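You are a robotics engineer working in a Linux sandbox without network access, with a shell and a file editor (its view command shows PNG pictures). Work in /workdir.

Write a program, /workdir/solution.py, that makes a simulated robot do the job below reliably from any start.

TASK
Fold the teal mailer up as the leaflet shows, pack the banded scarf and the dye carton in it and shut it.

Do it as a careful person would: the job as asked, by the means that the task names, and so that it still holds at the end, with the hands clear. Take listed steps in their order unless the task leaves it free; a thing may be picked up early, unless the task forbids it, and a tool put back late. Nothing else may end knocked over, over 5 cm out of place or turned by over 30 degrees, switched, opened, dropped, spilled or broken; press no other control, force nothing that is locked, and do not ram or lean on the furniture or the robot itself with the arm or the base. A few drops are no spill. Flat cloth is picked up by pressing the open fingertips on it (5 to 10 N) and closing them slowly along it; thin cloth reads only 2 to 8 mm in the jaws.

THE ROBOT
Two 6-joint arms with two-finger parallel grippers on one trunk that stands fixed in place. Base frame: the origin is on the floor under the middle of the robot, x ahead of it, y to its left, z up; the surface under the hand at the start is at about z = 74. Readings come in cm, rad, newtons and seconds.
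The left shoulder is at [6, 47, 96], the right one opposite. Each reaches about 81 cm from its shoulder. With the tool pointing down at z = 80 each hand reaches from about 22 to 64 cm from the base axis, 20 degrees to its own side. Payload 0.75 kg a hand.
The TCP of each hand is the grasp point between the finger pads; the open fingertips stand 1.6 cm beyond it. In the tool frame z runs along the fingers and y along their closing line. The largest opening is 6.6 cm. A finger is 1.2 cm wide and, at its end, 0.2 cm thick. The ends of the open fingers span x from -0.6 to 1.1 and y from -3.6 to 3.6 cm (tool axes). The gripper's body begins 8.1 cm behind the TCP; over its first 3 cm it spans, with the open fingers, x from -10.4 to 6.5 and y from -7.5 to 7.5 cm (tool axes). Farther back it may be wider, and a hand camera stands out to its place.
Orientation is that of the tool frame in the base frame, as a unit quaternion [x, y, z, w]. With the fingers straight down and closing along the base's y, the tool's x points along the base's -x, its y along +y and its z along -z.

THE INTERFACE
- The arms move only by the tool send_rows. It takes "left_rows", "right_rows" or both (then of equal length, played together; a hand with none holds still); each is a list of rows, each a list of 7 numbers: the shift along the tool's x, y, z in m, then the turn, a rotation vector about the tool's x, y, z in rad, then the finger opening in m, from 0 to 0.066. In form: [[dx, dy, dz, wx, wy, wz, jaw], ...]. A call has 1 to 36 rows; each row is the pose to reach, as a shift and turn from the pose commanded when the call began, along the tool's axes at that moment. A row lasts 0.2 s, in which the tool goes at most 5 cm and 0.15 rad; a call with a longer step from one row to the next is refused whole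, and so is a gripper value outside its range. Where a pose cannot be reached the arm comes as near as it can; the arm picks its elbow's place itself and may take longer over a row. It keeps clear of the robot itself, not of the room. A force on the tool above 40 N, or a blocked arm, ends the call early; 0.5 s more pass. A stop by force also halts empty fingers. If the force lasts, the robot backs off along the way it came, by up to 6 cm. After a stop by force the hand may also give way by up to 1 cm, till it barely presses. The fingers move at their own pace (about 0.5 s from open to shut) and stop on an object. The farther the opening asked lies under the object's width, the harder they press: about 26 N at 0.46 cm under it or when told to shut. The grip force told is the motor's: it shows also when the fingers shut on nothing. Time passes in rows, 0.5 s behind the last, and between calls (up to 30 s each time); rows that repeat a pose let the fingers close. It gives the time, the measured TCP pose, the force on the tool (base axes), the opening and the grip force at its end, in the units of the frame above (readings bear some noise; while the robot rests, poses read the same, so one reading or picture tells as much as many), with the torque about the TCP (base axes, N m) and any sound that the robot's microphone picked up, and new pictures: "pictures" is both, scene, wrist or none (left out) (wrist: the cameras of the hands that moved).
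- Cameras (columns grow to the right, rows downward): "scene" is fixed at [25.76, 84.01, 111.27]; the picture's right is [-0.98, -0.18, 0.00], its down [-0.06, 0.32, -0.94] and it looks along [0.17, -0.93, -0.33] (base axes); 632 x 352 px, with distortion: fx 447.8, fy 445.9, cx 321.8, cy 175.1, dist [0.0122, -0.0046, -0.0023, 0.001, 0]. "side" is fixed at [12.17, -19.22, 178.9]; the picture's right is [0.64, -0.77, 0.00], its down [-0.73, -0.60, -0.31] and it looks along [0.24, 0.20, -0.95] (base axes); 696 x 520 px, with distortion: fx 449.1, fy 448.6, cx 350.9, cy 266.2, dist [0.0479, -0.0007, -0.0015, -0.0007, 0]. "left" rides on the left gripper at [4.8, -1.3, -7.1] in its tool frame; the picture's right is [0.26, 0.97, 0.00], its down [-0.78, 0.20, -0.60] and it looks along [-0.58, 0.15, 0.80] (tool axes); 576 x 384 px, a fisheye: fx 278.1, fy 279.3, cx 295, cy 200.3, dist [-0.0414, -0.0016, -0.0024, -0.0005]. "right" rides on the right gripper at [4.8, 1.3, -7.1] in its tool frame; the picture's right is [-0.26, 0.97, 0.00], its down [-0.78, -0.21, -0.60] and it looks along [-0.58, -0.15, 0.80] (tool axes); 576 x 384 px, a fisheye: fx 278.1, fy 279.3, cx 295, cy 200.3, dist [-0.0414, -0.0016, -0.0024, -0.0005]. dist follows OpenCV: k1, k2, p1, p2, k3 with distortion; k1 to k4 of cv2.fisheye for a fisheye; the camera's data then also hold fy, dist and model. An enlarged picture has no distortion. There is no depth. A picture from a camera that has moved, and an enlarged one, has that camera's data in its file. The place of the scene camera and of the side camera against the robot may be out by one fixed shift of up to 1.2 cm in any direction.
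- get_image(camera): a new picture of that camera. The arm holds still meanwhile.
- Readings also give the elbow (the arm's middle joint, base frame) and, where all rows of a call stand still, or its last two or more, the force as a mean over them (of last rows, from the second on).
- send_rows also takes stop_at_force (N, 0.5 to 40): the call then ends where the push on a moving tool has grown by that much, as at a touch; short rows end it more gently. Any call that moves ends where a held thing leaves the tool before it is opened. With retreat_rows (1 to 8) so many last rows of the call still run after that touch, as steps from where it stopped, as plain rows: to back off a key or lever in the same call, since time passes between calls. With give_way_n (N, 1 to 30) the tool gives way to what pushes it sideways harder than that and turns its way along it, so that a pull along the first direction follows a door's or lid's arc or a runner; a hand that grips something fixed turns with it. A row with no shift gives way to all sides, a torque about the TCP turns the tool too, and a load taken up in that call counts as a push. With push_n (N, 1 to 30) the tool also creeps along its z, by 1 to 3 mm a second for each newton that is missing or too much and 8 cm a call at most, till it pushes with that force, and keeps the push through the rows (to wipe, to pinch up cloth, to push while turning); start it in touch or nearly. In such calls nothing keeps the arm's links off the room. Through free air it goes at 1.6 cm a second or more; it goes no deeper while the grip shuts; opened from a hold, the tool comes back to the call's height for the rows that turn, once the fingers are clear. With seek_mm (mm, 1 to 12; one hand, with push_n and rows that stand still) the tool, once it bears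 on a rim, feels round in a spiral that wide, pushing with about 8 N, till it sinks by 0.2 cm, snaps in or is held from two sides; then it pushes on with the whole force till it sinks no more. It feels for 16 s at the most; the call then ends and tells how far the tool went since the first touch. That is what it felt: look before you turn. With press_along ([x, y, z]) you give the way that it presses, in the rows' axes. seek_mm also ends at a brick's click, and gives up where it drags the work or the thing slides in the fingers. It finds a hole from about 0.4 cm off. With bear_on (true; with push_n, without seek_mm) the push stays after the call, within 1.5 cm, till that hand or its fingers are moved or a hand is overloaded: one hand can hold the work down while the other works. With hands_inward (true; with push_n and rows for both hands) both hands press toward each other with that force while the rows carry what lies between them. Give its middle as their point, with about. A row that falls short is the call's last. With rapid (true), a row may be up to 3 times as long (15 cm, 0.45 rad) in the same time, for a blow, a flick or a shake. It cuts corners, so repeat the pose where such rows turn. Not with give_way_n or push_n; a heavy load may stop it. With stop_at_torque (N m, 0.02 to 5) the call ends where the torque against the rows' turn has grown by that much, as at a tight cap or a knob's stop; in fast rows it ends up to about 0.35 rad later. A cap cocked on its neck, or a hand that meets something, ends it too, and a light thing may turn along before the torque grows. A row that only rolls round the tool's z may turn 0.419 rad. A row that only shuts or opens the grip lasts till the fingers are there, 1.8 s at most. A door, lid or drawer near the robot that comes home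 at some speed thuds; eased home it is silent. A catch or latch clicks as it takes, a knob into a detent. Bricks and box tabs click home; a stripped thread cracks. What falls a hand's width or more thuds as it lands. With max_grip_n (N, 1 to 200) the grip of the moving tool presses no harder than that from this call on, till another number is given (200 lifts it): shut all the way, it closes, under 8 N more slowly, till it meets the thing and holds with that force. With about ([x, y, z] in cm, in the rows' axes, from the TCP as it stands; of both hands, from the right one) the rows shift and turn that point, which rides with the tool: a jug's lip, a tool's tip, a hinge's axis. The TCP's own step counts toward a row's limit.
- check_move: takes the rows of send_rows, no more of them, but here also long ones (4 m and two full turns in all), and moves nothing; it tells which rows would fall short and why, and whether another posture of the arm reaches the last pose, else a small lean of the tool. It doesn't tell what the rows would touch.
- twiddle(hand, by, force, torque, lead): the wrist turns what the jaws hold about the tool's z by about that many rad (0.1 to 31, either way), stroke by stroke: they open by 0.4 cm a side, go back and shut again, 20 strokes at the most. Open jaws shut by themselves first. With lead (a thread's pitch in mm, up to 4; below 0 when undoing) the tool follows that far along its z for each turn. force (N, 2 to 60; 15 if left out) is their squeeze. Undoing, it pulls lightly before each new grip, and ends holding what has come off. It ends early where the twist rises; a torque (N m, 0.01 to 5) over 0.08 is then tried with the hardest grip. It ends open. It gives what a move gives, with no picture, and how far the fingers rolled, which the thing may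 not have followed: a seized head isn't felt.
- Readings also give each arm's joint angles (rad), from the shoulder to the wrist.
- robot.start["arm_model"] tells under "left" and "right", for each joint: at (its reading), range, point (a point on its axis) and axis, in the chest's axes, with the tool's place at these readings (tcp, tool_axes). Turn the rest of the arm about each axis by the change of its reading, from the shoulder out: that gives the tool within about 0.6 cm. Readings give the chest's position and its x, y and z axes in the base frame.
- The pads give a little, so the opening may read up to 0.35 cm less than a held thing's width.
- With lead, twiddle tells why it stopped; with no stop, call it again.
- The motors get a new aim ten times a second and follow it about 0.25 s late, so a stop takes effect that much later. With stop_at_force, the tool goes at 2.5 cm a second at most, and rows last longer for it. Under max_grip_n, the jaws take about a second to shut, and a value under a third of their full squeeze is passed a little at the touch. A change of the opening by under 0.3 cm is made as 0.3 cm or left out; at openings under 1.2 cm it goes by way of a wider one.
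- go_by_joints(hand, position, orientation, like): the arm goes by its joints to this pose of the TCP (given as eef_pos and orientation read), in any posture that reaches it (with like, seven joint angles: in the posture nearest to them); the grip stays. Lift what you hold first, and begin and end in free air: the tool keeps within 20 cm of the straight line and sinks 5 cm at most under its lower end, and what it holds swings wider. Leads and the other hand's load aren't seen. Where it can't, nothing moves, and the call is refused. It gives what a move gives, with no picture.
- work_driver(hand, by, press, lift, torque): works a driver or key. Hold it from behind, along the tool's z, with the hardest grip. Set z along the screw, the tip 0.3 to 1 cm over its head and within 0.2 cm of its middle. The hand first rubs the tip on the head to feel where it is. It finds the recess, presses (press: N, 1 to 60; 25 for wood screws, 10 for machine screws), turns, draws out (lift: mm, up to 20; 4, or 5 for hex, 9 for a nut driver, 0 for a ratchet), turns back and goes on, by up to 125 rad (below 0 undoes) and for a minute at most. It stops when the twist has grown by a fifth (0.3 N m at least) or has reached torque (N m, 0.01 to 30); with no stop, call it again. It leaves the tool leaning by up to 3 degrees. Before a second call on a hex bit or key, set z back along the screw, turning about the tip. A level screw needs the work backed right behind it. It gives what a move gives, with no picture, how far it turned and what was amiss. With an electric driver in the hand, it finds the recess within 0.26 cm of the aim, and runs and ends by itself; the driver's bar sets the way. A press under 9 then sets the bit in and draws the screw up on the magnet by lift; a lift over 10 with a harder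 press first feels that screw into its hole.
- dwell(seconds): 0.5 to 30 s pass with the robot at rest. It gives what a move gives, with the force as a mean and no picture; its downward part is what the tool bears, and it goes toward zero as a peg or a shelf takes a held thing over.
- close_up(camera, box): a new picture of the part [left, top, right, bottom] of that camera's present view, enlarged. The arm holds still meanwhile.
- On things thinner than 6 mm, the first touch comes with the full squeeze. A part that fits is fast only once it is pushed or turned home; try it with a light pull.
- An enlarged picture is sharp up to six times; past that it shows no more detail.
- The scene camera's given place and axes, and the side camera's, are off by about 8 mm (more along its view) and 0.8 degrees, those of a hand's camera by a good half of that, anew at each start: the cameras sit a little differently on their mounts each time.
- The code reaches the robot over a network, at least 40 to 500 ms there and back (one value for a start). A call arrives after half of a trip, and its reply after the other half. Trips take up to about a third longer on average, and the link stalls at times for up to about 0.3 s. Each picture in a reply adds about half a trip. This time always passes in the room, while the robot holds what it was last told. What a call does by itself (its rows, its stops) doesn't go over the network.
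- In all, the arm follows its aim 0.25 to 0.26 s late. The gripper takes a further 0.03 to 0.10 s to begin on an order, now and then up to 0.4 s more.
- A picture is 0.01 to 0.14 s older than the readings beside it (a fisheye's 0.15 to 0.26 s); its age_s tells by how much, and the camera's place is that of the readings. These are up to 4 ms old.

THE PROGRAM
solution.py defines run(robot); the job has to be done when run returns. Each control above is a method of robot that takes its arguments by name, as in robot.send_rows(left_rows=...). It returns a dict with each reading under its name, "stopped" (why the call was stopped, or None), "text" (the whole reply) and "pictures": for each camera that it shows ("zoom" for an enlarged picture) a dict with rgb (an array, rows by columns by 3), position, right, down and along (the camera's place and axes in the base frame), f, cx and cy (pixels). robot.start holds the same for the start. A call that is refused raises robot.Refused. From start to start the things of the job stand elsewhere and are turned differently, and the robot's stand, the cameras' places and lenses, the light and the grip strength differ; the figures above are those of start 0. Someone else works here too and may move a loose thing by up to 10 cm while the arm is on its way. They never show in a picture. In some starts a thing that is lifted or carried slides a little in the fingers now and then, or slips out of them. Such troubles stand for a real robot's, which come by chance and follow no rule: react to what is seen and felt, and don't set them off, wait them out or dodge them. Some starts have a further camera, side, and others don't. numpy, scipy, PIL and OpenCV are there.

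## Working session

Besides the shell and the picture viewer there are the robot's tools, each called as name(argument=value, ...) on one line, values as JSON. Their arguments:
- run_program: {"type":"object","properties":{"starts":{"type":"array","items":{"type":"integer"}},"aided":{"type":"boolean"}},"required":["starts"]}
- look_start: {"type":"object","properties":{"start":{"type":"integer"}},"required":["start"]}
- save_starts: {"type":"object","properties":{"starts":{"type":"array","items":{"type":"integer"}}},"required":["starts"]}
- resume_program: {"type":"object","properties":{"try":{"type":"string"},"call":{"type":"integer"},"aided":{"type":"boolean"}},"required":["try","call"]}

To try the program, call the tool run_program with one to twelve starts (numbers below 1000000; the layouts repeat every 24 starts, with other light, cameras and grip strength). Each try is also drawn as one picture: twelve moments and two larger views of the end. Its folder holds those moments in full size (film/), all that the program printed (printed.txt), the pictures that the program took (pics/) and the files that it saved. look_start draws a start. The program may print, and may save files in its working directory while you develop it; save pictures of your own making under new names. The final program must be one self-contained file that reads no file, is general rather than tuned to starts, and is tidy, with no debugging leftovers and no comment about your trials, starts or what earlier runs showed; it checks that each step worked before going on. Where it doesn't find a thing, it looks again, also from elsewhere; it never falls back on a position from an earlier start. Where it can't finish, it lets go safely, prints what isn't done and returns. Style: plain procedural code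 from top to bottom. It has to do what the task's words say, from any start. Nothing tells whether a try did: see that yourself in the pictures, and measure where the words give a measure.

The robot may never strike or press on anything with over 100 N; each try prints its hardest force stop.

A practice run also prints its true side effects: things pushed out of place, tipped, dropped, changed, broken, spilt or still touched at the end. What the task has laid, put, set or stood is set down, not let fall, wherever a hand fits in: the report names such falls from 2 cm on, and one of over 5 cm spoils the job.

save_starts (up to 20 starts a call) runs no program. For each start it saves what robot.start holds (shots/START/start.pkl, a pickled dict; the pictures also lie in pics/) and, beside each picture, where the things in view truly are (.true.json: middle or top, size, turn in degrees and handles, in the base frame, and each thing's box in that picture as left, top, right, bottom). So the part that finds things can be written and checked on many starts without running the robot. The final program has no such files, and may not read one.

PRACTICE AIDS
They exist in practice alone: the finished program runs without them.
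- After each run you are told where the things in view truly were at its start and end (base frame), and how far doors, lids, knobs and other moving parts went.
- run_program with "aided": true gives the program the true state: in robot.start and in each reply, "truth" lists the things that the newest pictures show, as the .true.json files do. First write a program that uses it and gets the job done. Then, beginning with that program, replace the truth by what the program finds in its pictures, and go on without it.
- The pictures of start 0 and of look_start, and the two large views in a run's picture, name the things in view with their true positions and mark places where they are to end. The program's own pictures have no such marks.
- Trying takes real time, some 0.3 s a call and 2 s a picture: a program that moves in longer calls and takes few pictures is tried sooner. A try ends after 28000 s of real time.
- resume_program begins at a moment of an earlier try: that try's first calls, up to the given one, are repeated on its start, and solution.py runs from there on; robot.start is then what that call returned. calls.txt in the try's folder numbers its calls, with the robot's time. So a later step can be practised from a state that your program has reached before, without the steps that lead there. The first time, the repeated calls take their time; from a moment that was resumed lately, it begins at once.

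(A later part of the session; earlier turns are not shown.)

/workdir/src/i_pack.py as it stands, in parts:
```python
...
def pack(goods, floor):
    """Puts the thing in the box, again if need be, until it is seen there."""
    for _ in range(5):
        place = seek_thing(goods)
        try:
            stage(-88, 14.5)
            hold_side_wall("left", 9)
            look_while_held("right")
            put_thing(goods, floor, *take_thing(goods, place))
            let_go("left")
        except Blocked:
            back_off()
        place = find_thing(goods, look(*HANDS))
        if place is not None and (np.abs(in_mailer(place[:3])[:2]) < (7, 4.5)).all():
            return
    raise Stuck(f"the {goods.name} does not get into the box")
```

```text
truly, parts that move: teal mailer right inner wall turns from 90 (shut) to 0 (open) degrees: 0 at the start, 0 to 110.8 on the way, 100.3 at the end; teal mailer back wall turns from 90 (shut) to 0 (open) degrees: -0 at the start, -0 to 99.4 on the way, 91 at the end; teal mailer right wall top turns from 90 (shut) to 0 (open) degrees: 0 at the start, -1.5 to 86 on the way, 78.9 at the end; teal mailer front wall turns from 90 (shut) to 0 (open) degrees: 0 at the start, 0 to 144 on the way, 89.4 at the end; teal mailer right outer wall turns from 90 (shut) to 0 (open) degrees: -0 at the start, -0 to 91 on the way, 89.7 at the end; teal mailer right back ear turns from 90 (shut) to 0 (open) degrees: 0 at the start, -20.2 to 167.4 on the way, 89.9 at the end; teal mailer left outer wall turns from 90 (shut) to 0 (open) degrees: -0 at the start, -0.1 to 90.6 on the way, 89.6 at the end; teal mailer left back ear turns from 90 (shut) to 0 (open) degrees: 0 at the start, -20.5 to 163.1 on the way, 89.6 at the end
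DONE 1235.7

start 27: the program ran to its end; ended at 2 s after 3 calls; force stops 0; side effects: none; picture: runs/073_start27/film.png
truly, at the start (base frame, cm): teal mailer middle [36.9, 15.1, 74.1], turned -122.0 degrees; banded scarf middle [54.2, -26.7, 75.8], turned 180.0 degrees; teal mailer inside top [37.2, 14.9, 74.3], turned -122.0 degrees; dye carton middle [54.9, -16.7, 75.8], turned 171.0 degrees; teal mailer front wall middle [29.5, 19.7, 74.1], turned to 0.0 degrees (shut 90.0, open 0.0); teal mailer right front ear middle [23.5, 9.9, 74.1], turned to -0.0 degrees (shut 90.0, open 0.0); teal mailer right outer wall middle [30.3, 4.5, 74.1], turned to -0.0 degrees (shut 90.0, open 0.0); teal mailer back wall middle [44.4, 10.4, 74.1], turned to -0.0 degrees (shut 90.0, open 0.0); teal mailer right wall top middle [28.4, 1.5, 74.1], turned to 0.0 degrees (shut 90.0, open 0.0); teal mailer right back ear middle [38.2, 0.7, 74.1], turned to 0.0 degrees (shut 90.0, open 0.0); teal mailer left front ear middle [35.6, 29.4, 74.1], turned to -0.0 degrees (shut 90.0, open 0.0); teal mailer left outer wall middle [43.5, 25.7, 74.1], turned to -0.0 degrees (shut 90.0, open 0.0); teal mailer right inner wall middle [26.6, -1.4, 74.1], turned to 0.0 degrees (shut 90.0, open 0.0); goods board middle [54.5, -21.7, 74.4], turned 176.0 degrees; teal mailer right lid wing middle [46.2, -3.1, 74.1], turned to 0.0 degrees (shut 90.0, open 0.0); teal mailer left back ear middle [50.3, 20.2, 74.1], turned to 0.0 degrees (shut 90.0, open 0.0)
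truly, at the end (base frame, cm): teal mailer middle [36.9, 15.1, 74.1], turned -122.0 degrees; banded scarf middle [54.2, -26.7, 75.8], turned 180.0 degrees; teal mailer inside top [37.2, 14.9, 74.3], turned -122.0 degrees; dye carton middle [54.9, -16.7, 75.8], turned 171.0 degrees; teal mailer front wall middle [29.5, 19.7, 74.1], turned to 0.0 degrees (shut 90.0, open 0.0); teal mailer right front ear middle [23.5, 9.9, 74.1], turned to -0.0 degrees (shut 90.0, open 0.0); teal mailer right outer wall middle [30.3, 4.5, 74.1], turned to -0.0 degrees (shut 90.0, open 0.0); teal mailer back wall middle [44.4, 10.4, 74.1], turned to -0.0 degrees (shut 90.0, open 0.0); teal mailer right wall top middle [28.4, 1.5, 74.1], turned to 0.0 degrees (shut 90.0, open 0.0); teal mailer right back ear middle [38.2, 0.7, 74.1], turned to 0.0 degrees (shut 90.0, open 0.0); teal mailer left front ear middle [35.6, 29.4, 74.1], turned to -0.0 degrees (shut 90.0, open 0.0); teal mailer left outer wall middle [43.5, 25.7, 74.1], turned to -0.0 degrees (shut 90.0, open 0.0); teal mailer right inner wall middle [26.6, -1.4, 74.1], turned to 0.0 degrees (shut 90.0, open 0.0); goods board middle [54.5, -21.7, 74.4], turned 176.0 degrees; teal mailer right lid wing middle [46.2, -3.1, 74.1], turned to 0.0 degrees (shut 90.0, open 0.0); teal mailer left back ear middle [50.3, 20.2, 74.1], turned to 0.0 degrees (shut 90.0, open 0.0)
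truly, parts that move: teal mailer front wall turns from 90 (shut) to 0 (open) degrees: 0 at the start, 0 to 0 on the way, 0 at the end; teal mailer right front ear turns from 90 (shut) to 0 (open) degrees: -0 at the start, -0 to -0 on the way, -0 at the end; teal mailer right outer wall turns from 90 (shut) to 0 (open) degrees: -0 at the start, -0 to -0 on the way, -0 at the end; teal mailer back wall turns from 90 (shut) to 0 (open) degrees: -0 at the start, -0 to -0 on the way, -0 at the end; teal mailer right wall top turns from 90 (shut) to 0 (open) degrees: 0 at the start, 0 to 0 on the way, 0 at the end; teal mailer right back ear turns from 90 (shut) to 0 (open) degrees: 0 at the start, 0 to 0 on the way, 0 at the end; teal mailer left front ear turns from 90 (shut) to 0 (open) degrees: -0 at the start, -0 to -0 on the way, -0 at the end; teal mailer left outer wall turns from 90 (shut) to 0 (open) degrees: -0 at the start, -0 to -0 on the way, -0 at the end
ERR 1.8 0.06608750000000001 is not a number from 0 to 0.066

start 28: the program ran to its end; ended at 1449 s after 530 calls; force stops 0; side effects: none; picture: runs/073_start28/film.png
truly, at the start (base frame, cm): teal mailer middle [43.4, 15.0, 74.1], turned -44.0 degrees; banded scarf middle [41.1, -19.9, 75.8], turned -131.0 degrees; teal mailer inside top [43.7, 15.3, 74.3], turned -44.0 degrees; dye carton middle [34.1, -12.9, 75.8], turned -140.0 degrees; goods board middle [37.6, -16.4, 74.4], turned -135.0 degrees; teal mailer left back ear middle [41.3, 29.2, 74.1], turned to 0.0 degrees (shut 90.0, open 0.0); teal mailer left outer wall middle [34.5, 23.7, 74.1], turned to -0.0 degrees (shut 90.0, open 0.0); teal mailer left wall top middle [32.0, 26.2, 74.1], turned to 0.0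 degrees (shut 90.0, open 0.0); teal mailer back wall middle [49.6, 21.3, 74.1], turned to -0.0 degrees (shut 90.0, open 0.0); teal mailer left inner wall middle [29.6, 28.6, 74.1], turned to 0.0 degrees (shut 90.0, open 0.0); teal mailer left lid wing middle [48.1, 34.9, 74.1], turned to 0.0 degrees (shut 90.0, open 0.0); teal mailer left front ear middle [29.2, 16.8, 74.1], turned to -0.0 degrees (shut 90.0, open 0.0); teal mailer lid middle [55.6, 27.5, 74.1], turned to -0.0 degrees (shut 90.0, open 0.0); teal mailer front wall middle [37.3, 8.7, 74.1], turned to 0.0 degrees (shut 90.0, open 0.0); teal mailer right front ear middle [45.6, 0.8, 74.1], turned to -0.0 degrees (shut 90.0, open 0.0); teal mailer right back ear middle [57.7, 13.2, 74.1], turned to 0.0 degrees (shut 90.0, open 0.0)
truly, at the end (base frame, cm): teal mailer middle [37.0, 7.4, 74.1], turned -87.0 degrees; teal mailer inside top [37.4, 7.4, 74.3], turned -87.0 degrees; dye carton middle [36.1, 7.3, 77.1], turned -84.0 degrees; teal mailer left wall top middle [36.5, 16.4, 80.5], turned to 84.0 degrees (shut 90.0, open 0.0); teal mailer right wall top middle [37.4, -1.6, 80.5], turned to 81.9 degrees (shut 90.0, open 0.0); teal mailer left outer wall middle [36.5, 16.7, 77.3], turned to 89.6 degrees (shut 90.0, open 0.0); teal mailer left lid wing middle [36.7, 15.6, 77.9], turned to 89.1 degrees (shut 90.0, open 0.0); teal mailer left inner wall middle [36.5, 16.0, 77.4], turned to 95.3 degrees (shut 90.0, open 0.0); teal mailer left front ear middle [33.4, 16.2, 77.2], turned to 89.5 degrees (shut 90.0, open 0.0); teal mailer right outer wall middle [37.4, -2.0, 77.3], turned to 89.6 degrees (shut 90.0, open 0.0); teal mailer right lid wing middle [37.5, -0.9, 77.9], turned to 89.2 degrees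 (shut 90.0, open 0.0); teal mailer right inner wall middle [37.4, -1.3, 77.4], turned to 97.4 degrees (shut 90.0, open 0.0); teal mailer right front ear middle [34.2, -1.8, 77.2], turned to 89.9 degrees (shut 90.0, open 0.0); teal mailer left back ear middle [39.6, 16.5, 77.1], turned to 89.6 degrees (shut 90.0, open 0.0); teal mailer right back ear middle [40.5, -1.5, 77.1], turned to 90.0 degrees (shut 90.0, open 0.0); goods board middle [37.6, -16.4, 74.4], turned -135.0 degrees
truly, parts that move: teal mailer left back ear turns from 90 (shut) to 0 (open) degrees: 0 at the start, -27.9 to 168.1 on the way, 89.6 at the end; teal mailer left outer wall turns from 90 (shut) to 0 (open) degrees: -0 at the start, -0.1 to 90.7 on the way, 89.6 at the end; teal mailer left wall top turns from 90 (shut) to 0 (open) degrees: 0 at the start, -0.9 to 99.7 on the way, 84 at the end; teal mailer back wall turns from 90 (shut) to 0 (open) degrees: -0 at the start, -0.1 to 140.1 on the way, 90.8 at the end; teal mailer left inner wall turns from 90 (shut) to 0 (open) degrees: 0 at the start, 0 to 107.9 on the way, 95.3 at the end; teal mailer left lid wing turns from 90 (shut) to 0 (open) degrees: 0 at the start, -1 to 147.9 on the way, 89.1 at the end; teal mailer left front ear turns from 90 (shut) to 0 (open) degrees: -0 at the start, -19.6 to 166.3 on the way, 89.5 at the end; teal mailer lid turns from 90 (shut) to 0 (open) degrees: -0 at the start, -8.4 to 91.5 on the way, 91.5 at the end
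DONE 1449.0

start 29: the program ran to its end; ended at 3 s after 3 calls; force stops 0; side effects: none; picture: runs/073_start29/film.png
truly, at the start (base frame, cm): teal mailer middle [32.6, 16.4, 74.1], turned -97.0 degrees; banded scarf middle [33.3, -20.6, 75.8], turned 21.0 degrees; teal mailer inside top [33.0, 16.4, 74.3], turned -97.0 degrees; dye carton middle [36.3, -30.1, 75.8], turned 12.0 degrees; teal mailer back wall middle [41.4, 15.3, 74.1], turned to -0.0 degrees (shut 90.0, open 0.0); teal mailer right outer wall middle [31.0, 4.0, 74.1], turned to -0.0 degrees (shut 90.0, open 0.0); teal mailer front wall middle [23.9, 17.5, 74.1], turned to 0.0 degrees (shut 90.0, open 0.0); teal mailer right back ear middle [39.8, 3.9, 74.1], turned to 0.0 degrees (shut 90.0, open 0.0); teal mailer right front ear middle [22.6, 6.1, 74.1], turned to -0.0 degrees (shut 90.0, open 0.0); teal mailer right wall top middle [30.6, 0.6, 74.1], turned to 0.0 degrees (shut 90.0, open 0.0); teal mailer left outer wall middle [34.2, 28.8, 74.1], turned to -0.0 degrees (shut 90.0, open 0.0); teal mailer right inner wall middle [30.2, -2.8, 74.1], turned to 0.0 degrees (shut 90.0, open 0.0); teal mailer left back ear middle [42.6, 26.8, 74.1], turned to 0.0 degrees (shut 90.0, open 0.0); teal mailer lid middle [49.9, 14.3, 74.1], turned to -0.0 degrees (shut 90.0, open 0.0); teal mailer left front ear middle [25.4, 28.9, 74.1], turned to -0.0 degrees (shut 90.0, open 0.0); teal mailer right lid wing middle [48.6, 3.8, 74.1], turned to 0.0 degrees (shut 90.0, open 0.0)
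truly, at the end (base frame, cm): teal mailer middle [32.6, 16.4, 74.1], turned -97.0 degrees; banded scarf middle [33.3, -20.6, 75.8], turned 21.0 degrees; teal mailer inside top [33.0, 16.4, 74.3], turned -97.0 degrees; dye carton middle [36.3, -30.1, 75.8], turned 12.0 degrees; teal mailer back wall middle [41.4, 15.3, 74.1], turned to -0.0 degrees (shut 90.0, open 0.0); teal mailer right outer wall middle [31.0, 4.0, 74.1], turned to -0.0 degrees (shut 90.0, open 0.0); teal mailer front wall middle [23.9, 17.5, 74.1], turned to 0.0 degrees (shut 90.0, open 0.0); teal mailer right back ear middle [39.8, 3.9, 74.1], turned to 0.0 degrees (shut 90.0, open 0.0); teal mailer right front ear middle [22.6, 6.1, 74.1], turned to -0.0 degrees (shut 90.0, open 0.0); teal mailer right wall top middle [30.6, 0.6, 74.1], turned to 0.0 degrees (shut 90.0, open 0.0); teal mailer left outer wall middle [34.2, 28.8, 74.1], turned to -0.0 degrees (shut 90.0, open 0.0); teal mailer right inner wall middle [30.2, -2.8, 74.1], turned to 0.0 degrees (shut 90.0, open 0.0); teal mailer left back ear middle [42.6, 26.8, 74.1], turned to 0.0 degrees (shut 90.0, open 0.0); teal mailer lid middle [49.9, 14.3, 74.1], turned to -0.0 degrees (shut 90.0, open 0.0); teal mailer left front ear middle [25.4, 28.9, 74.1], turned to -0.0 degrees (shut 90.0, open 0.0); teal mailer right lid wing middle [48.6, 3.8, 74.1], turned to 0.0 degrees (shut 90.0, open 0.0)
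truly, parts that move: teal mailer back wall turns from 90 (shut) to 0 (open) degrees: -0 at the start, -0 to -0 on the way, -0 at the end; teal mailer right outer wall turns from 90 (shut) to 0 (open) degrees: -0 at the start, -0 to -0 on the way, -0 at the end; teal mailer front wall turns from 90 (shut) to 0 (open) degrees: 0 at the start, 0 to 0 on the way, 0 at the end; teal mailer right back ear turns from 90 (shut) to 0 (open) degrees: 0 at the start, 0 to 0 on the way, 0 at the end; teal mailer right front ear turns from 90 (shut) to 0 (open) degrees: -0 at the start, -0 to -0 on the way, -0 at the end; teal mailer right wall top turns from 90 (shut) to 0 (open) degrees: 0 at the start, 0 to 0 on the way, 0 at the end; teal mailer left outer wall turns from 90 (shut) to 0 (open) degrees: -0 at the start, -0 to -0 on the way, -0 at the end; teal mailer right inner wall turns from 90 (shut) to 0 (open) degrees: 0 at the start, 0 to 0 on the way, 0 at the end
ERR 2.4 0.06608750000000001 is not a number from 0 to 0.066

start 30: the program ran to its end; ended at 1336 s after 474 calls; force stops 0; side effects: none; picture: runs/073_start30/film.png
truly, at the start (base frame, cm): teal mailer middle [36.1, 17.7, 74.1], turned -104.0 degrees; banded scarf middle [35.8, -23.3, 75.8], turned 53.0 degrees; teal mailer inside top [36.5, 17.6, 74.3], turned -104.0 degrees; dye carton middle [43.4, -29.8, 75.8], turned 44.0 degrees; goods board middle [39.6, -26.5, 74.4], turned 49.0 degrees; teal mailer right inner wall middle [31.6, -1.2, 74.1], turned to 0.0 degrees (shut 90.0, open 0.0); teal mailer right wall top middle [32.4, 2.2, 74.1], turned to 0.0 degrees (shut 90.0, open 0.0); teal mailer right front ear middle [25.0, 8.5, 74.1], turned to -0.0 degrees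 (shut 90.0, open 0.0); teal mailer right back ear middle [41.8, 4.5, 74.1], turned to 0.0 degrees (shut 90.0, open 0.0); teal mailer right outer wall middle [33.2, 5.5, 74.1], turned to -0.0 degrees (shut 90.0, open 0.0); teal mailer front wall middle [27.6, 19.7, 74.1], turned to 0.0 degrees (shut 90.0, open 0.0); teal mailer right lid wing middle [50.6, 3.4, 74.1], turned to 0.0 degrees (shut 90.0, open 0.0); teal mailer back wall middle [44.7, 15.6, 74.1], turned to -0.0 degrees (shut 90.0, open 0.0); teal mailer left front ear middle [30.4, 30.9, 74.1], turned to -0.0 degrees (shut 90.0, open 0.0); teal mailer left outer wall middle [39.0, 29.8, 74.1], turned to -0.0 degrees (shut 90.0, open 0.0); teal mailer left back ear middle [47.2, 26.8, 74.1], turned to 0.0 degrees (shut 90.0, open 0.0)
truly, at the end (base frame, cm): teal mailer middle [36.0, 5.7, 74.1], turned -87.0 degrees; banded scarf middle [36.9, 5.7, 75.2], turned 89.0 degrees; teal mailer inside top [36.4, 5.7, 74.3], turned -87.0 degrees; dye carton middle [35.5, 5.6, 77.1], turned -93.0 degrees; teal mailer left wall top middle [35.5, 14.7, 80.5], turned to 83.2 degrees (shut 90.0, open 0.0); teal mailer right wall top middle [36.5, -3.3, 80.5], turned to 80.9 degrees (shut 90.0, open 0.0); teal mailer left outer wall middle [35.5, 15.1, 77.3], turned to 89.6 degrees (shut 90.0, open 0.0); teal mailer left lid wing middle [35.7, 13.9, 77.9], turned to 89.1 degrees (shut 90.0, open 0.0); teal mailer left inner wall middle [35.5, 14.3, 77.4], turned to 96.1 degrees (shut 90.0, open 0.0); teal mailer right outer wall middle [36.5, -3.6, 77.3], turned to 89.6 degrees (shut 90.0, open 0.0); teal mailer left front ear middle [32.3, 14.5, 77.2], turned to 89.6 degrees (shut 90.0, open 0.0); teal mailer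 right lid wing middle [36.5, -2.5, 77.9], turned to 89.5 degrees (shut 90.0, open 0.0); teal mailer right inner wall middle [36.4, -2.9, 77.5], turned to 98.3 degrees (shut 90.0, open 0.0); teal mailer left back ear middle [38.6, 14.9, 77.1], turned to 89.7 degrees (shut 90.0, open 0.0); teal mailer right back ear middle [39.6, -3.1, 77.1], turned to 90.1 degrees (shut 90.0, open 0.0); teal mailer lid middle [36.0, 5.7, 80.2], turned to 91.5 degrees (shut 90.0, open 0.0)
truly, parts that move: teal mailer right inner wall turns from 90 (shut) to 0 (open) degrees: 0 at the start, 0 to 108.8 on the way, 98.3 at the end; teal mailer right wall top turns from 90 (shut) to 0 (open) degrees: 0 at the start, -1.2 to 91.7 on the way, 80.9 at the end; teal mailer right front ear turns from 90 (shut) to 0 (open) degrees: -0 at the start, -19 to 163.9 on the way, 89.9 at the end; teal mailer right back ear turns from 90 (shut) to 0 (open) degrees: 0 at the start, -22.5 to 165.6 on the way, 90.1 at the end; teal mailer right outer wall turns from 90 (shut) to 0 (open) degrees: -0 at the start, -0.1 to 91.1 on the way, 89.6 at the end; teal mailer front wall turns from 90 (shut) to 0 (open) degrees: 0 at the start, 0 to 144.9 on the way, 89.4 at the end; teal mailer right lid wing turns from 90 (shut) to 0 (open) degrees: 0 at the start, -0.4 to 149.9 on the way, 89.5 at the end; teal mailer back wall turns from 90 (shut) to 0 (open) degrees: -0 at the start, -0 to 99.4 on the way, 90.9 at the end
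DONE 1336.0

start 31: the program ran to its end; ended at 1390 s after 462 calls; force stops 0; side effects: dye carton was let fall 3 cm into its place; picture: runs/073_start31/film.png
truly, at the start (base frame, cm): teal mailer middle [35.8, 9.8, 74.1], turned -86.0 degrees; banded scarf middle [40.0, -25.9, 75.8], turned 88.0 degrees; teal mailer inside top [36.2, 9.9, 74.3], turned -86.0 degrees; dye carton middle [49.9, -26.9, 75.8], turned 79.0 degrees; teal mailer back wall middle [44.6, 10.5, 74.1], turned to -0.0 degrees (shut 90.0, open 0.0); teal mailer left back ear middle [43.6, 21.9, 74.1], turned to 0.0 degrees (shut 90.0, open 0.0); teal mailer left outer wall middle [34.9, 22.3, 74.1], turned to -0.0 degrees (shut 90.0, open 0.0); teal mailer left wall top middle [34.6, 25.8, 74.1], turned to 0.0 degrees (shut 90.0, open 0.0); teal mailer front wall middle [27.1, 9.2, 74.1], turned to 0.0 degrees (shut 90.0, open 0.0); teal mailer left front ear middle [26.3, 20.6, 74.1], turned to -0.0 degrees (shut 90.0, open 0.0); teal mailer lid middle [53.2, 11.1, 74.1], turned to -0.0 degrees (shut 90.0, open 0.0); teal mailer left lid wing middle [52.5, 21.6, 74.1], turned to 0.0 degrees (shut 90.0, open 0.0); teal mailer left inner wall middle [34.4, 29.2, 74.1], turned to 0.0 degrees (shut 90.0, open 0.0); teal mailer right back ear middle [45.3, -1.0, 74.1], turned to 0.0 degrees (shut 90.0, open 0.0); teal mailer right outer wall middle [36.7, -2.6, 74.1], turned to -0.0 degrees (shut 90.0, open 0.0); goods board middle [45.0, -26.4, 74.4], turned 84.0 degrees
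truly, at the end (base frame, cm): teal mailer middle [36.4, 6.5, 74.1], turned -88.0 degrees; banded scarf middle [39.1, 6.9, 75.2], turned -88.0 degrees; dye carton middle [34.5, 7.6, 76.2], turned -88.0 degrees; teal mailer right wall top middle [36.8, -2.5, 80.5], turned to 76.6 degrees (shut 90.0, open 0.0); teal mailer left wall top middle [36.0, 15.5, 80.5], turned to 83.5 degrees (shut 90.0, open 0.0); teal mailer right outer wall middle [36.8, -2.9, 77.3], turned to 89.7 degrees (shut 90.0, open 0.0); teal mailer right lid wing middle [36.9, -1.8, 77.9], turned to 89.4 degrees (shut 90.0, open 0.0); teal mailer left outer wall middle [36.0, 15.8, 77.3], turned to 89.6 degrees (shut 90.0, open 0.0); teal mailer left lid wing middle [36.2, 14.7, 77.9], turned to 89.3 degrees (shut 90.0, open 0.0); teal mailer right inner wall middle [36.8, -2.2, 77.5], turned to 102.6 degrees (shut 90.0, open 0.0); teal mailer left inner wall middle [36.1, 15.1, 77.4], turned to 95.8 degrees (shut 90.0, open 0.0); teal mailer right front ear middle [33.6, -2.7, 77.2], turned to 89.8 degrees (shut 90.0, open 0.0); teal mailer left front ear middle [32.9, 15.3, 77.2], turned to 89.6 degrees (shut 90.0, open 0.0); teal mailer right back ear middle [39.9, -2.4, 77.1], turned to 89.9 degrees (shut 90.0, open 0.0); teal mailer left back ear middle [39.1, 15.6, 77.1], turned to 89.5 degrees (shut 90.0, open 0.0); teal mailer lid middle [36.5, 6.5, 80.2], turned to 91.3 degrees (shut 90.0, open 0.0)
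truly, parts that move: teal mailer back wall turns from 90 (shut) to 0 (open) degrees: -0 at the start, -0 to 98.7 on the way, 91.1 at the end; teal mailer left back ear turns from 90 (shut) to 0 (open) degrees: 0 at the start, -23.4 to 166.2 on the way, 89.5 at the end; teal mailer left outer wall turns from 90 (shut) to 0 (open) degrees: -0 at the start, -0.1 to 90.7 on the way, 89.6 at the end; teal mailer left wall top turns from 90 (shut) to 0 (open) degrees: 0 at the start, -1.4 to 99.2 on the way, 83.5 at the end; teal mailer front wall turns from 90 (shut) to 0 (open) degrees: 0 at the start, 0 to 145.1 on the way, 89.3 at the end; teal mailer left front ear turns from 90 (shut) to 0 (open) degrees: -0 at the start, -20 to 167.4 on the way, 89.6 at the end; teal mailer lid turns from 90 (shut) to 0 (open) degrees: -0 at the start, -7.1 to 91.3 on the way, 91.3 at the end; teal mailer left lid wing turns from 90 (shut) to 0 (open) degrees: 0 at the start, -5 to 149.6 on the way, 89.3 at the end
DONE 1389.2

start 32: the program ran to its end; ended at 2 s after 3 calls; force stops 0; side effects: none; picture: runs/073_start32/film.png
truly, at the start (base frame, cm): teal mailer middle [34.2, 2.3, 74.1], turned -36.0 degrees; banded scarf middle [52.0, -34.2, 75.8], turned -87.0 degrees; teal mailer inside top [34.4, 2.6, 74.3], turned -36.0 degrees; dye carton middle [42.0, -34.0, 75.8], turned -96.0 degrees; teal mailer back wall middle [39.3, 9.4, 74.1], turned to -0.0 degrees (shut 90.0, open 0.0); teal mailer left back ear middle [29.9, 16.0, 74.1], turned to 0.0 degrees (shut 90.0, open 0.0); teal mailer left outer wall middle [24.0, 9.6, 74.1], turned to -0.0 degrees (shut 90.0, open 0.0); goods board middle [47.0, -34.1, 74.4], turned -91.0 degrees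; teal mailer lid middle [44.4, 16.4, 74.1], turned to -0.0 degrees (shut 90.0, open 0.0); teal mailer front wall middle [29.1, -4.8, 74.1], turned to 0.0 degrees (shut 90.0, open 0.0); teal mailer left wall top middle [21.2, 11.6, 74.1], turned to 0.0 degrees (shut 90.0, open 0.0); teal mailer right back ear middle [48.6, 2.6, 74.1], turned to 0.0 degrees (shut 90.0, open 0.0); teal mailer left lid wing middle [35.9, 22.6, 74.1], turned to 0.0 degrees (shut 90.0, open 0.0); teal mailer right outer wall middle [44.3, -5.0, 74.1], turned to -0.0 degrees (shut 90.0, open 0.0); teal mailer left front ear middle [19.8, 2.0, 74.1], turned to -0.0 degrees (shut 90.0, open 0.0); teal mailer left inner wall middle [18.4, 13.6, 74.1], turned to 0.0 degrees (shut 90.0, open 0.0)
truly, at the end (base frame, cm): teal mailer middle [34.2, 2.3, 74.1], turned -36.0 degrees; banded scarf middle [52.0, -34.2, 75.8], turned -87.0 degrees; teal mailer inside top [34.4, 2.6, 74.3], turned -36.0 degrees; dye carton middle [42.0, -34.0, 75.8], turned -96.0 degrees; teal mailer back wall middle [39.3, 9.4, 74.1], turned to -0.0 degrees (shut 90.0, open 0.0); teal mailer left back ear middle [29.9, 16.0, 74.1], turned to 0.0 degrees (shut 90.0, open 0.0); teal mailer left outer wall middle [24.0, 9.6, 74.1], turned to -0.0 degrees (shut 90.0, open 0.0); goods board middle [47.0, -34.1, 74.4], turned -91.0 degrees; teal mailer lid middle [44.4, 16.4, 74.1], turned to -0.0 degrees (shut 90.0, open 0.0); teal mailer front wall middle [29.1, -4.8, 74.1], turned to 0.0 degrees (shut 90.0, open 0.0); teal mailer left wall top middle [21.2, 11.6, 74.1], turned to 0.0 degrees (shut 90.0, open 0.0); teal mailer right back ear middle [48.6, 2.6, 74.1], turned to 0.0 degrees (shut 90.0, open 0.0); teal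 mailer left lid wing middle [35.9, 22.6, 74.1], turned to 0.0 degrees (shut 90.0, open 0.0); teal mailer right outer wall middle [44.3, -5.0, 74.1], turned to -0.0 degrees (shut 90.0, open 0.0); teal mailer left front ear middle [19.8, 2.0, 74.1], turned to -0.0 degrees (shut 90.0, open 0.0); teal mailer left inner wall middle [18.4, 13.6, 74.1], turned to 0.0 degrees (shut 90.0, open 0.0)
truly, parts that move: teal mailer back wall turns from 90 (shut) to 0 (open) degrees: -0 at the start, -0 to -0 on the way, -0 at the end; teal mailer left back ear turns from 90 (shut) to 0 (open) degrees: 0 at the start, 0 to 0 on the way, 0 at the end; teal mailer left outer wall turns from 90 (shut) to 0 (open) degrees: -0 at the start, -0 to -0 on the way, -0 at the end; teal mailer lid turns from 90 (shut) to 0 (open) degrees: -0 at the start, -0 to -0 on the way, -0 at the end; teal mailer front wall turns from 90 (shut) to 0 (open) degrees: 0 at the start, 0 to 0 on the way, 0 at the end; teal mailer left wall top turns from 90 (shut) to 0 (open) degrees: 0 at the start, 0 to 0 on the way, 0 at the end; teal mailer right back ear turns from 90 (shut) to 0 (open) degrees: 0 at the start, 0 to 0 on the way, 0 at the end; teal mailer left lid wing turns from 90 (shut) to 0 (open) degrees: 0 at the start, 0 to 0 on the way, 0 at the end
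ERR 1.6 0.06608750000000001 is not a number from 0 to 0.066

start 33: the program ran to its end; ended at 691 s after 259 calls; force stops 1, the hardest at 40 N; side effects: none; picture: runs/073_start33/film.png
truly, at the start (base frame, cm): teal mailer middle [28.9, 26.4, 74.1], turned -90.0 degrees; banded scarf middle [42.2, -25.4, 75.8], turned -152.0 degrees; teal mailer inside top [29.3, 26.4, 74.3], turned -90.0 degrees; dye carton middle [38.1, -16.2, 75.8], turned -161.0 degrees; teal mailer back wall middle [37.7, 26.3, 74.1], turned to -0.0 degrees (shut 90.0, open 0.0); teal mailer right back ear middle [37.5, 14.8, 74.1], turned to 0.0 degrees (shut 90.0, open 0.0); teal mailer right outer wall middle [28.8, 13.9, 74.1], turned to -0.0 degrees (shut 90.0, open 0.0); teal mailer lid middle [46.4, 26.2, 74.1], turned to -0.0 degrees (shut 90.0, open 0.0); teal mailer right lid wing middle [46.3, 15.7, 74.1], turned to 0.0 degrees (shut 90.0, open 0.0); teal mailer right wall top middle [28.8, 10.4, 74.1], turned to 0.0 degrees (shut 90.0, open 0.0); teal mailer left back ear middle [37.7, 37.8, 74.1], turned to 0.0 degrees (shut 90.0, open 0.0); teal mailer front wall middle [20.2, 26.4, 74.1], turned to 0.0 degrees (shut 90.0, open 0.0); teal mailer left outer wall middle [29.0, 38.9, 74.1], turned to -0.0 degrees (shut 90.0, open 0.0); teal mailer right front ear middle [20.2, 14.9, 74.1], turned to -0.0 degrees (shut 90.0, open 0.0); teal mailer right inner wall middle [28.8, 7.0, 74.1], turned to 0.0 degrees (shut 90.0, open 0.0); teal mailer left lid wing middle [46.5, 36.7, 74.1], turned to 0.0 degrees (shut 90.0, open 0.0)
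truly, at the end (base frame, cm): teal mailer middle [36.1, 19.8, 74.2], turned -86.0 degrees; banded scarf middle [42.2, -25.4, 75.8], turned -152.0 degrees; teal mailer inside top [36.5, 19.8, 74.3], turned -86.0 degrees; dye carton middle [38.1, -16.2, 75.8], turned -161.0 degrees; teal mailer right lid wing middle [44.1, 9.8, 85.9], turned to 0.1 degrees (shut 90.0, open 0.0); teal mailer left lid wing middle [42.6, 30.8, 85.9], turned to -0.9 degrees (shut 90.0, open 0.0); teal mailer right front ear middle [33.3, 11.0, 77.3], turned to 101.1 degrees (shut 90.0, open 0.0); teal mailer right back ear middle [40.3, 11.4, 77.5], turned to 98.8 degrees (shut 90.0, open 0.0); teal mailer left front ear middle [32.1, 28.1, 77.3], turned to 99.4 degrees (shut 90.0, open 0.0); teal mailer right inner wall middle [37.5, 0.4, 74.2], turned to 0.3 degrees (shut 90.0, open 0.0); teal mailer right wall top middle [37.2, 3.8, 74.2], turned to -0.3 degrees (shut 90.0, open 0.0); teal mailer left back ear middle [39.0, 28.6, 77.5], turned to 97.9 degrees (shut 90.0, open 0.0); teal mailer left inner wall middle [34.7, 39.1, 74.2], turned to 1.0 degrees (shut 90.0, open 0.0); teal mailer left wall top middle [34.9, 35.7, 74.2], turned to -1.0 degrees (shut 90.0, open 0.0); teal mailer right outer wall middle [37.0, 7.3, 74.2], turned to 0.1 degrees (shut 90.0, open 0.0); teal mailer tuck flap middle [44.4, 20.4, 94.0], turned to -0.0 degrees (shut 90.0, open 0.0)
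truly, parts that move: teal mailer back wall turns from 90 (shut) to 0 (open) degrees: -0 at the start, -0 to 141.8 on the way, 92.4 at the end; teal mailer right back ear turns from 90 (shut) to 0 (open) degrees: 0 at the start, -11.6 to 165.7 on the way, 98.8 at the end; teal mailer right outer wall turns from 90 (shut) to 0 (open) degrees: -0 at the start, -0.1 to 0.8 on the way, 0.1 at the end; teal mailer lid turns from 90 (shut) to 0 (open) degrees: -0 at the start, -0 to 0.5 on the way, 0.1 at the end; teal mailer right lid wing turns from 90 (shut) to 0 (open) degrees: 0 at the start, 0 to 0.1 on the way, 0.1 at the end; teal mailer right wall top turns from 90 (shut) to 0 (open) degrees: 0 at the start, -0.7 to 0 on the way, -0.3 at the end; teal mailer left back ear turns from 90 (shut) to 0 (open) degrees: 0 at the start, -12.8 to 164.2 on the way, 97.9 at the end; teal mailer front wall turns from 90 (shut) to 0 (open) degrees: 0 at the start, 0 to 145.6 on the way, 91.2 at the end
ERR 690.5 the back panel does not stay folded

start 34: the program ran to its end; ended at 1512 s after 534 calls; force stops 0; side effects: none; picture: runs/073_start34/film.png
truly, at the start (base frame, cm): teal mailer middle [35.9, 11.1, 74.1], turned -84.0 degrees; banded scarf middle [57.0, -16.2, 75.8], turned -71.0 degrees; teal mailer inside top [36.3, 11.2, 74.3], turned -84.0 degrees; dye carton middle [47.4, -18.8, 75.8], turned -80.0 degrees; teal mailer front wall middle [27.2, 10.2, 74.1], turned to 0.0 degrees (shut 90.0, open 0.0); teal mailer left outer wall middle [34.5, 23.5, 74.1], turned to -0.0 degrees (shut 90.0, open 0.0); teal mailer left front ear middle [26.0, 21.6, 74.1], turned to -0.0 degrees (shut 90.0, open 0.0); teal mailer right inner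 wall middle [38.0, -8.2, 74.1], turned to 0.0 degrees (shut 90.0, open 0.0); teal mailer left wall top middle [34.1, 27.0, 74.1], turned to 0.0 degrees (shut 90.0, open 0.0); teal mailer right wall top middle [37.6, -4.8, 74.1], turned to 0.0 degrees (shut 90.0, open 0.0); teal mailer back wall middle [44.6, 12.1, 74.1], turned to -0.0 degrees (shut 90.0, open 0.0); teal mailer left back ear middle [43.2, 23.5, 74.1], turned to 0.0 degrees (shut 90.0, open 0.0); teal mailer right outer wall middle [37.2, -1.3, 74.1], turned to -0.0 degrees (shut 90.0, open 0.0); teal mailer right front ear middle [28.5, -1.3, 74.1], turned to -0.0 degrees (shut 90.0, open 0.0); teal mailer left inner wall middle [33.7, 30.4, 74.1], turned to 0.0 degrees (shut 90.0, open 0.0); teal mailer right back ear middle [45.7, 0.6, 74.1], turned to 0.0 degrees (shut 90.0, open 0.0)
truly, at the end (base frame, cm): teal mailer middle [36.4, 6.0, 74.1], turned -88.0 degrees; banded scarf middle [37.3, 5.7, 75.2], turned -85.0 degrees; dye carton middle [35.5, 5.9, 77.1], turned -90.0 degrees; teal mailer left wall top middle [36.1, 15.1, 80.5], turned to 84.1 degrees (shut 90.0, open 0.0); teal mailer right wall top middle [36.7, -3.0, 80.5], turned to 82.3 degrees (shut 90.0, open 0.0); teal mailer left outer wall middle [36.1, 15.4, 77.3], turned to 89.6 degrees (shut 90.0, open 0.0); teal mailer left lid wing middle [36.3, 14.3, 77.9], turned to 89.1 degrees (shut 90.0, open 0.0); teal mailer left inner wall middle [36.2, 14.7, 77.4], turned to 95.2 degrees (shut 90.0, open 0.0); teal mailer right outer wall middle [36.7, -3.3, 77.3], turned to 89.6 degrees (shut 90.0, open 0.0); teal mailer left front ear middle [33.0, 14.9, 77.2], turned to 89.7 degrees (shut 90.0, open 0.0); teal mailer right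 lid wing middle [36.8, -2.2, 77.9], turned to 89.1 degrees (shut 90.0, open 0.0); teal mailer right inner wall middle [36.7, -2.6, 77.4], turned to 97.0 degrees (shut 90.0, open 0.0); teal mailer left back ear middle [39.2, 15.2, 77.1], turned to 89.6 degrees (shut 90.0, open 0.0); teal mailer lid middle [36.5, 6.1, 80.2], turned to 91.5 degrees (shut 90.0, open 0.0); teal mailer front wall middle [30.8, 5.9, 77.3], turned to 89.4 degrees (shut 90.0, open 0.0); teal mailer tuck flap middle [31.1, 5.9, 77.2], turned to 88.1 degrees (shut 90.0, open 0.0)
truly, parts that move: teal mailer front wall turns from 90 (shut) to 0 (open) degrees: 0 at the start, 0 to 145.3 on the way, 89.4 at the end; teal mailer left outer wall turns from 90 (shut) to 0 (open) degrees: -0 at the start, -0 to 90.7 on the way, 89.6 at the end; teal mailer left front ear turns from 90 (shut) to 0 (open) degrees: -0 at the start, -20.6 to 168.2 on the way, 89.7 at the end; teal mailer right inner wall turns from 90 (shut) to 0 (open) degrees: 0 at the start, 0 to 109.2 on the way, 97 at the end; teal mailer left wall top turns from 90 (shut) to 0 (open) degrees: 0 at the start, -1.3 to 99 on the way, 84.1 at the end; teal mailer right wall top turns from 90 (shut) to 0 (open) degrees: 0 at the start, -1.4 to 93.6 on the way, 82.3 at the end; teal mailer back wall turns from 90 (shut) to 0 (open) degrees: -0 at the start, -0 to 98.9 on the way, 90.9 at the end; teal mailer left back ear turns from 90 (shut) to 0 (open) degrees: 0 at the start, -26 to 164.4 on the way, 89.6 at the end
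DONE 1512.2

start 35: the program ran to its end; ended at 907 s after 346 calls; force stops 3, the hardest at 40 N; side effects: none; picture: runs/073_start35/film.png
truly, at the start (base frame, cm): teal mailer middle [32.3, 24.7, 74.1], turned -85.0 degrees; banded scarf middle [49.0, -19.1, 75.8], turned -169.0 degrees; teal mailer inside top [32.7, 24.8, 74.3], turned -85.0 degrees; dye carton middle [47.7, -9.2, 75.8], turned -178.0 degrees; teal mailer right inner wall middle [34.1, 5.4, 74.1], turned to 0.0 degrees (shut 90.0, open 0.0); teal mailer right wall top middle [33.8, 8.8, 74.1], turned to 0.0 degrees (shut 90.0, open 0.0); teal mailer back wall middle [41.1, 25.5, 74.1], turned to -0.0 degrees (shut 90.0, open 0.0); goods board middle [48.3, -14.1, 74.4], turned -173.0 degrees; teal mailer lid middle [49.7, 26.3, 74.1], turned to -0.0 degrees (shut 90.0, open 0.0); teal mailer right outer wall middle [33.5, 12.3, 74.1], turned to -0.0 degrees (shut 90.0, open 0.0); teal mailer right back ear middle [42.0, 14.1, 74.1], turned to 0.0 degrees (shut 90.0, open 0.0); teal mailer left back ear middle [39.9, 37.0, 74.1], turned to 0.0 degrees (shut 90.0, open 0.0); teal mailer right lid wing middle [50.7, 15.9, 74.1], turned to 0.0 degrees (shut 90.0, open 0.0); teal mailer left lid wing middle [48.8, 36.8, 74.1], turned to 0.0 degrees (shut 90.0, open 0.0); teal mailer right front ear middle [24.8, 12.5, 74.1], turned to -0.0 degrees (shut 90.0, open 0.0); teal mailer left outer wall middle [31.2, 37.2, 74.1], turned to -0.0 degrees (shut 90.0, open 0.0)
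truly, at the end (base frame, cm): teal mailer middle [37.2, 10.1, 74.1], turned -88.0 degrees; banded scarf middle [49.0, -19.1, 75.8], turned -169.0 degrees; teal mailer inside top [37.6, 10.1, 74.3], turned -88.0 degrees; dye carton middle [47.9, -9.7, 75.8], turned -178.0 degrees; teal mailer left lid wing middle [44.1, 20.9, 85.9], turned to -0.2 degrees (shut 90.0, open 0.0); teal mailer right inner wall middle [37.6, -1.0, 82.2], turned to 15.1 degrees (shut 90.0, open 0.0); teal mailer right lid wing middle [44.9, -0.2, 85.9], turned to 0.1 degrees (shut 90.0, open 0.0); teal mailer right wall top middle [37.6, -3.0, 79.4], turned to 61.0 degrees (shut 90.0, open 0.0); teal mailer right outer wall middle [37.6, -1.2, 76.6], turned to 51.7 degrees (shut 90.0, open 0.0); teal mailer right front ear middle [34.1, 1.2, 77.3], turned to 96.4 degrees (shut 90.0, open 0.0); teal mailer left back ear middle [40.5, 18.8, 77.5], turned to 98.0 degrees (shut 90.0, open 0.0); teal mailer left front ear middle [33.5, 18.5, 77.3], turned to 100.7 degrees (shut 90.0, open 0.0); teal mailer left inner wall middle [36.5, 29.5, 74.2], turned to 0.6 degrees (shut 90.0, open 0.0); teal mailer right back ear middle [41.1, 1.7, 77.5], turned to 102.2 degrees (shut 90.0, open 0.0); teal mailer left wall top middle [36.6, 26.0, 74.2], turned to -0.7 degrees (shut 90.0, open 0.0); teal mailer tuck flap middle [45.7, 10.4, 94.0], turned to -0.0 degrees (shut 90.0, open 0.0)
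truly, parts that move: teal mailer right inner wall turns from 90 (shut) to 0 (open) degrees: 0 at the start, -3.7 to 113.2 on the way, 15.1 at the end; teal mailer right wall top turns from 90 (shut) to 0 (open) degrees: 0 at the start, -0.7 to 97.8 on the way, 61 at the end; teal mailer back wall turns from 90 (shut) to 0 (open) degrees: -0 at the start, -0 to 144.3 on the way, 82 at the end; teal mailer lid turns from 90 (shut) to 0 (open) degrees: -0 at the start, -0.2 to 0.5 on the way, -0.2 at the end; teal mailer right outer wall turns from 90 (shut) to 0 (open) degrees: -0 at the start, -0 to 91.1 on the way, 51.7 at the end; teal mailer right back ear turns from 90 (shut) to 0 (open) degrees: 0 at the start, -18 to 171.1 on the way, 102.2 at the end; teal mailer left back ear turns from 90 (shut) to 0 (open) degrees: 0 at the start, -18.6 to 164.8 on the way, 98 at the end; teal mailer right lid wing turns from 90 (shut) to 0 (open) degrees: 0 at the start, 0 to 0.1 on the way, 0.1 at the end
ERR 907.2 the right outer panel does not stay folded
```

```bash
cd /workdir; for s in 24 25; do echo == $s; cut -c1-190 runs/073_start$s/log.txt | sed 's/raise_walls\///; s/fold_ears\///; s/fold_sides\///; s/look_while_held/H/'; done
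```

```text
== 24
[21] cal 8 0.048 (26.0,10.3,-97) err  [-0.9 -0.4  0.5  1.3  3.  -3.1] [ 0.5  0.1  0.  -0.4  0.3  2.8]
[30] slide (26.0,10.3,-97) > (36.5,6.0,-90) goal (36.5,6.0,-90)
[50] get_ready/stage (33.2,7.9,-96) 
[50] slide (33.2,7.9,-96) > (36.5,6.0,-90) goal (36.5,6.0,-90)
[69] get_ready/stage (35.8,6.5,-91) 
[102] cal 14 0.038 (35.8,6.4,-92) err  [-0.9 -0.  -0.1  1.5  3.2 -3.6] [ 0.5 -0.1  0.2 -0.5  0.4  3.1]
[102] STATE ready real 160
[114] lift_wall/loosen_ear/H (35.9,6.4,-92) 
[147] lift_wall/raise_wall/H (36.0,6.6,-92) lbe=10
[174] raise_walls (36.1,6.5,-93) back=48 lbe=12
[184] lift_wall/loosen_ear/H (36.1,6.7,-93) 
[214] lift_wall/raise_wall/H (36.3,6.9,-93) lfe=14
[240] raise_walls (36.4,6.6,-93) front=45 lfe=15
[253] crease_front_wall/H (36.5,6.8,-93) 
[283] raise_walls (37.5,6.9,-95) front=86 lfe=-2 rfe=-7
[296] crease_back_wall/H (37.5,6.9,-95) 
[334] raise_walls (36.7,7.1,-92) back=82 lbe=-1
[334] STATE raise_walls real 602
[347] fold_ear/H (36.9,7.2,-92) 
[380] fold_ears (36.8,7.3,-92) back=72 lbe=100
[393] fold_ear/H (36.9,7.5,-92) 
[427] fold_ears (36.9,7.5,-92) front=77 lfe=102
[440] fold_ear/H (37.0,7.3,-93) 
[474] fold_ears (36.9,7.3,-93) rbe=97
[487] fold_ear/H (37.1,7.2,-93) 
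[522] fold_ears (37.1,7.3,-93) rfe=96
[535] straighten_walls/H (37.3,7.2,-94) 
[567] fold_ears (37.3,7.0,-93) front=87 back=82
[581] straighten_walls/H (37.4,7.3,-94) 
[602] fold_ears (37.3,7.2,-93) front=87 back=82
[616] straighten_walls/H (37.3,7.2,-93) 
[638] fold_ears (37.3,7.1,-93) front=87 back=82
[652] straighten_walls/H (37.4,7.1,-94) 
[673] fold_ears (37.4,7.1,-94) front=87 back=82
[673] ERR Stuck the back panel does not stay folded ['guarded:1667', 'fold_ears:1568', 'fold:1530']
== 25
[23] cal 8 0.032 (31.8,18.5,-95) err  [ 1.   0.   0.1 -3.8  0.2 -0.5] [-1.1  0.3 -0.5  3.2  0.8 -0.9]
[33] slide (31.8,18.5,-95) > (36.5,11.0,-90) goal (36.5,11.0,-90)
[54] get_ready/stage (35.6,13.1,-90) 
[54] slide (35.6,13.1,-90) > (36.5,11.0,-90) goal (36.5,11.0,-90)
[74] get_ready/stage (36.5,11.6,-90) 
[110] cal 14 0.032 (36.2,11.6,-90) err  [ 1.   0.2 -0.1 -3.7  0.3 -0.6] [-1.   0.2 -0.4  3.1  0.9 -0.7]
[110] STATE ready real 165
[122] lift_wall/loosen_ear/H (36.4,11.6,-90) 
[157] lift_wall/raise_wall/H (36.4,11.8,-90) lbe=12
[185] raise_walls (36.6,11.6,-90) back=47 lbe=15
[196] lift_wall/loosen_ear/H (36.7,11.9,-91) 
[228] lift_wall/raise_wall/H (36.8,12.2,-91) lfe=14
[255] raise_walls (37.0,11.9,-92) front=46 lfe=15
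[270] crease_front_wall/H (37.1,12.1,-92) 
[300] raise_walls (38.0,12.1,-93) front=87 lfe=-3 rfe=-9
[314] crease_back_wall/H (37.8,12.1,-93) 
[353] raise_walls (36.5,12.2,-89) back=79 lbe=0
[353] STATE raise_walls real 625
[368] fold_ear/H (36.5,12.4,-89) 
[402] fold_ears (36.6,12.4,-89) back=71 lbe=100
[416] fold_ear/H (36.6,12.6,-89) 
[451] fold_ears (36.7,12.4,-89) front=79 lfe=97
[465] fold_ear/H (36.9,12.4,-90) 
[500] fold_ears (36.6,12.5,-89) rbe=99
[514] fold_ear/H (37.0,12.5,-89) 
[550] fold_ears (36.7,12.4,-89) rfe=98
[564] straighten_walls/H (37.0,12.5,-89) 
[597] fold_ears (36.9,12.4,-89) front=88 back=83
[597] STATE fold_ears real 1058
[614] lift_side/H (37.3,12.6,-89) 
[663] fold_sides (37.5,12.6,-87) ro=33 rt=7 ri=21
[663] slide (37.5,12.6,-87) > (36.5,6.0,-90) goal (36.5,6.0,-90)
[692] stage (36.8,6.2,-89) 
[708] latch_side/H (37.2,6.1,-90) 
[782] fold_sides (37.1,5.8,-89) ro=52 rt=51 ri=57 rbe=85
[798] latch_side/H (37.4,5.9,-89) 
[811]   TEXT latch_side/squeeze_side stopped in row 14 (right hand): the force on the tool passed its limit at 40 N (the readings are from after the stop); the commanded pose is n
[811] BLOCKED stopped in row 14 (right hand): the force on the tool passed its limit at 40 N (the readings are from after th ['latch_side:1118', 'squeeze_side:1090', 'go:818', 'play:237']
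[830] fold_sides (37.4,5.9,-88) ro=51 rt=29 ri=44
[847] latch_side/H (37.6,6.0,-88) 
[859]   TEXT latch_side/squeeze_side stopped in row 14 (right hand): the force on the tool passed its limit at 40 N (the readings are from after the stop); the commanded pose is n
[859] BLOCKED stopped in row 14 (right hand): the force on the tool passed its limit at 40 N (the readings are from after th ['latch_side:1118', 'squeeze_side:1090', 'go:818', 'play:237']
[879] fold_sides (37.9,6.0,-87) ro=51 rt=29 ri=46
[895] latch_side/H (38.0,5.9,-87) 
[908]   TEXT latch_side/squeeze_side stopped in row 14 (right hand): the force on the tool passed its limit at 40 N (the readings are from after the stop); the commanded pose is n
[908] BLOCKED stopped in row 14 (right hand): the force on the tool passed its limit at 40 N (the readings are from after th ['latch_side:1118', 'squeeze_side:1090', 'go:818', 'play:237']
[927] fold_sides (38.1,5.8,-86) ro=50 rt=29 ri=47
[927] ERR Stuck the right outer panel does not stay folded ['guarded:1667', 'fold_sides:1575', 'fold:1530']
```

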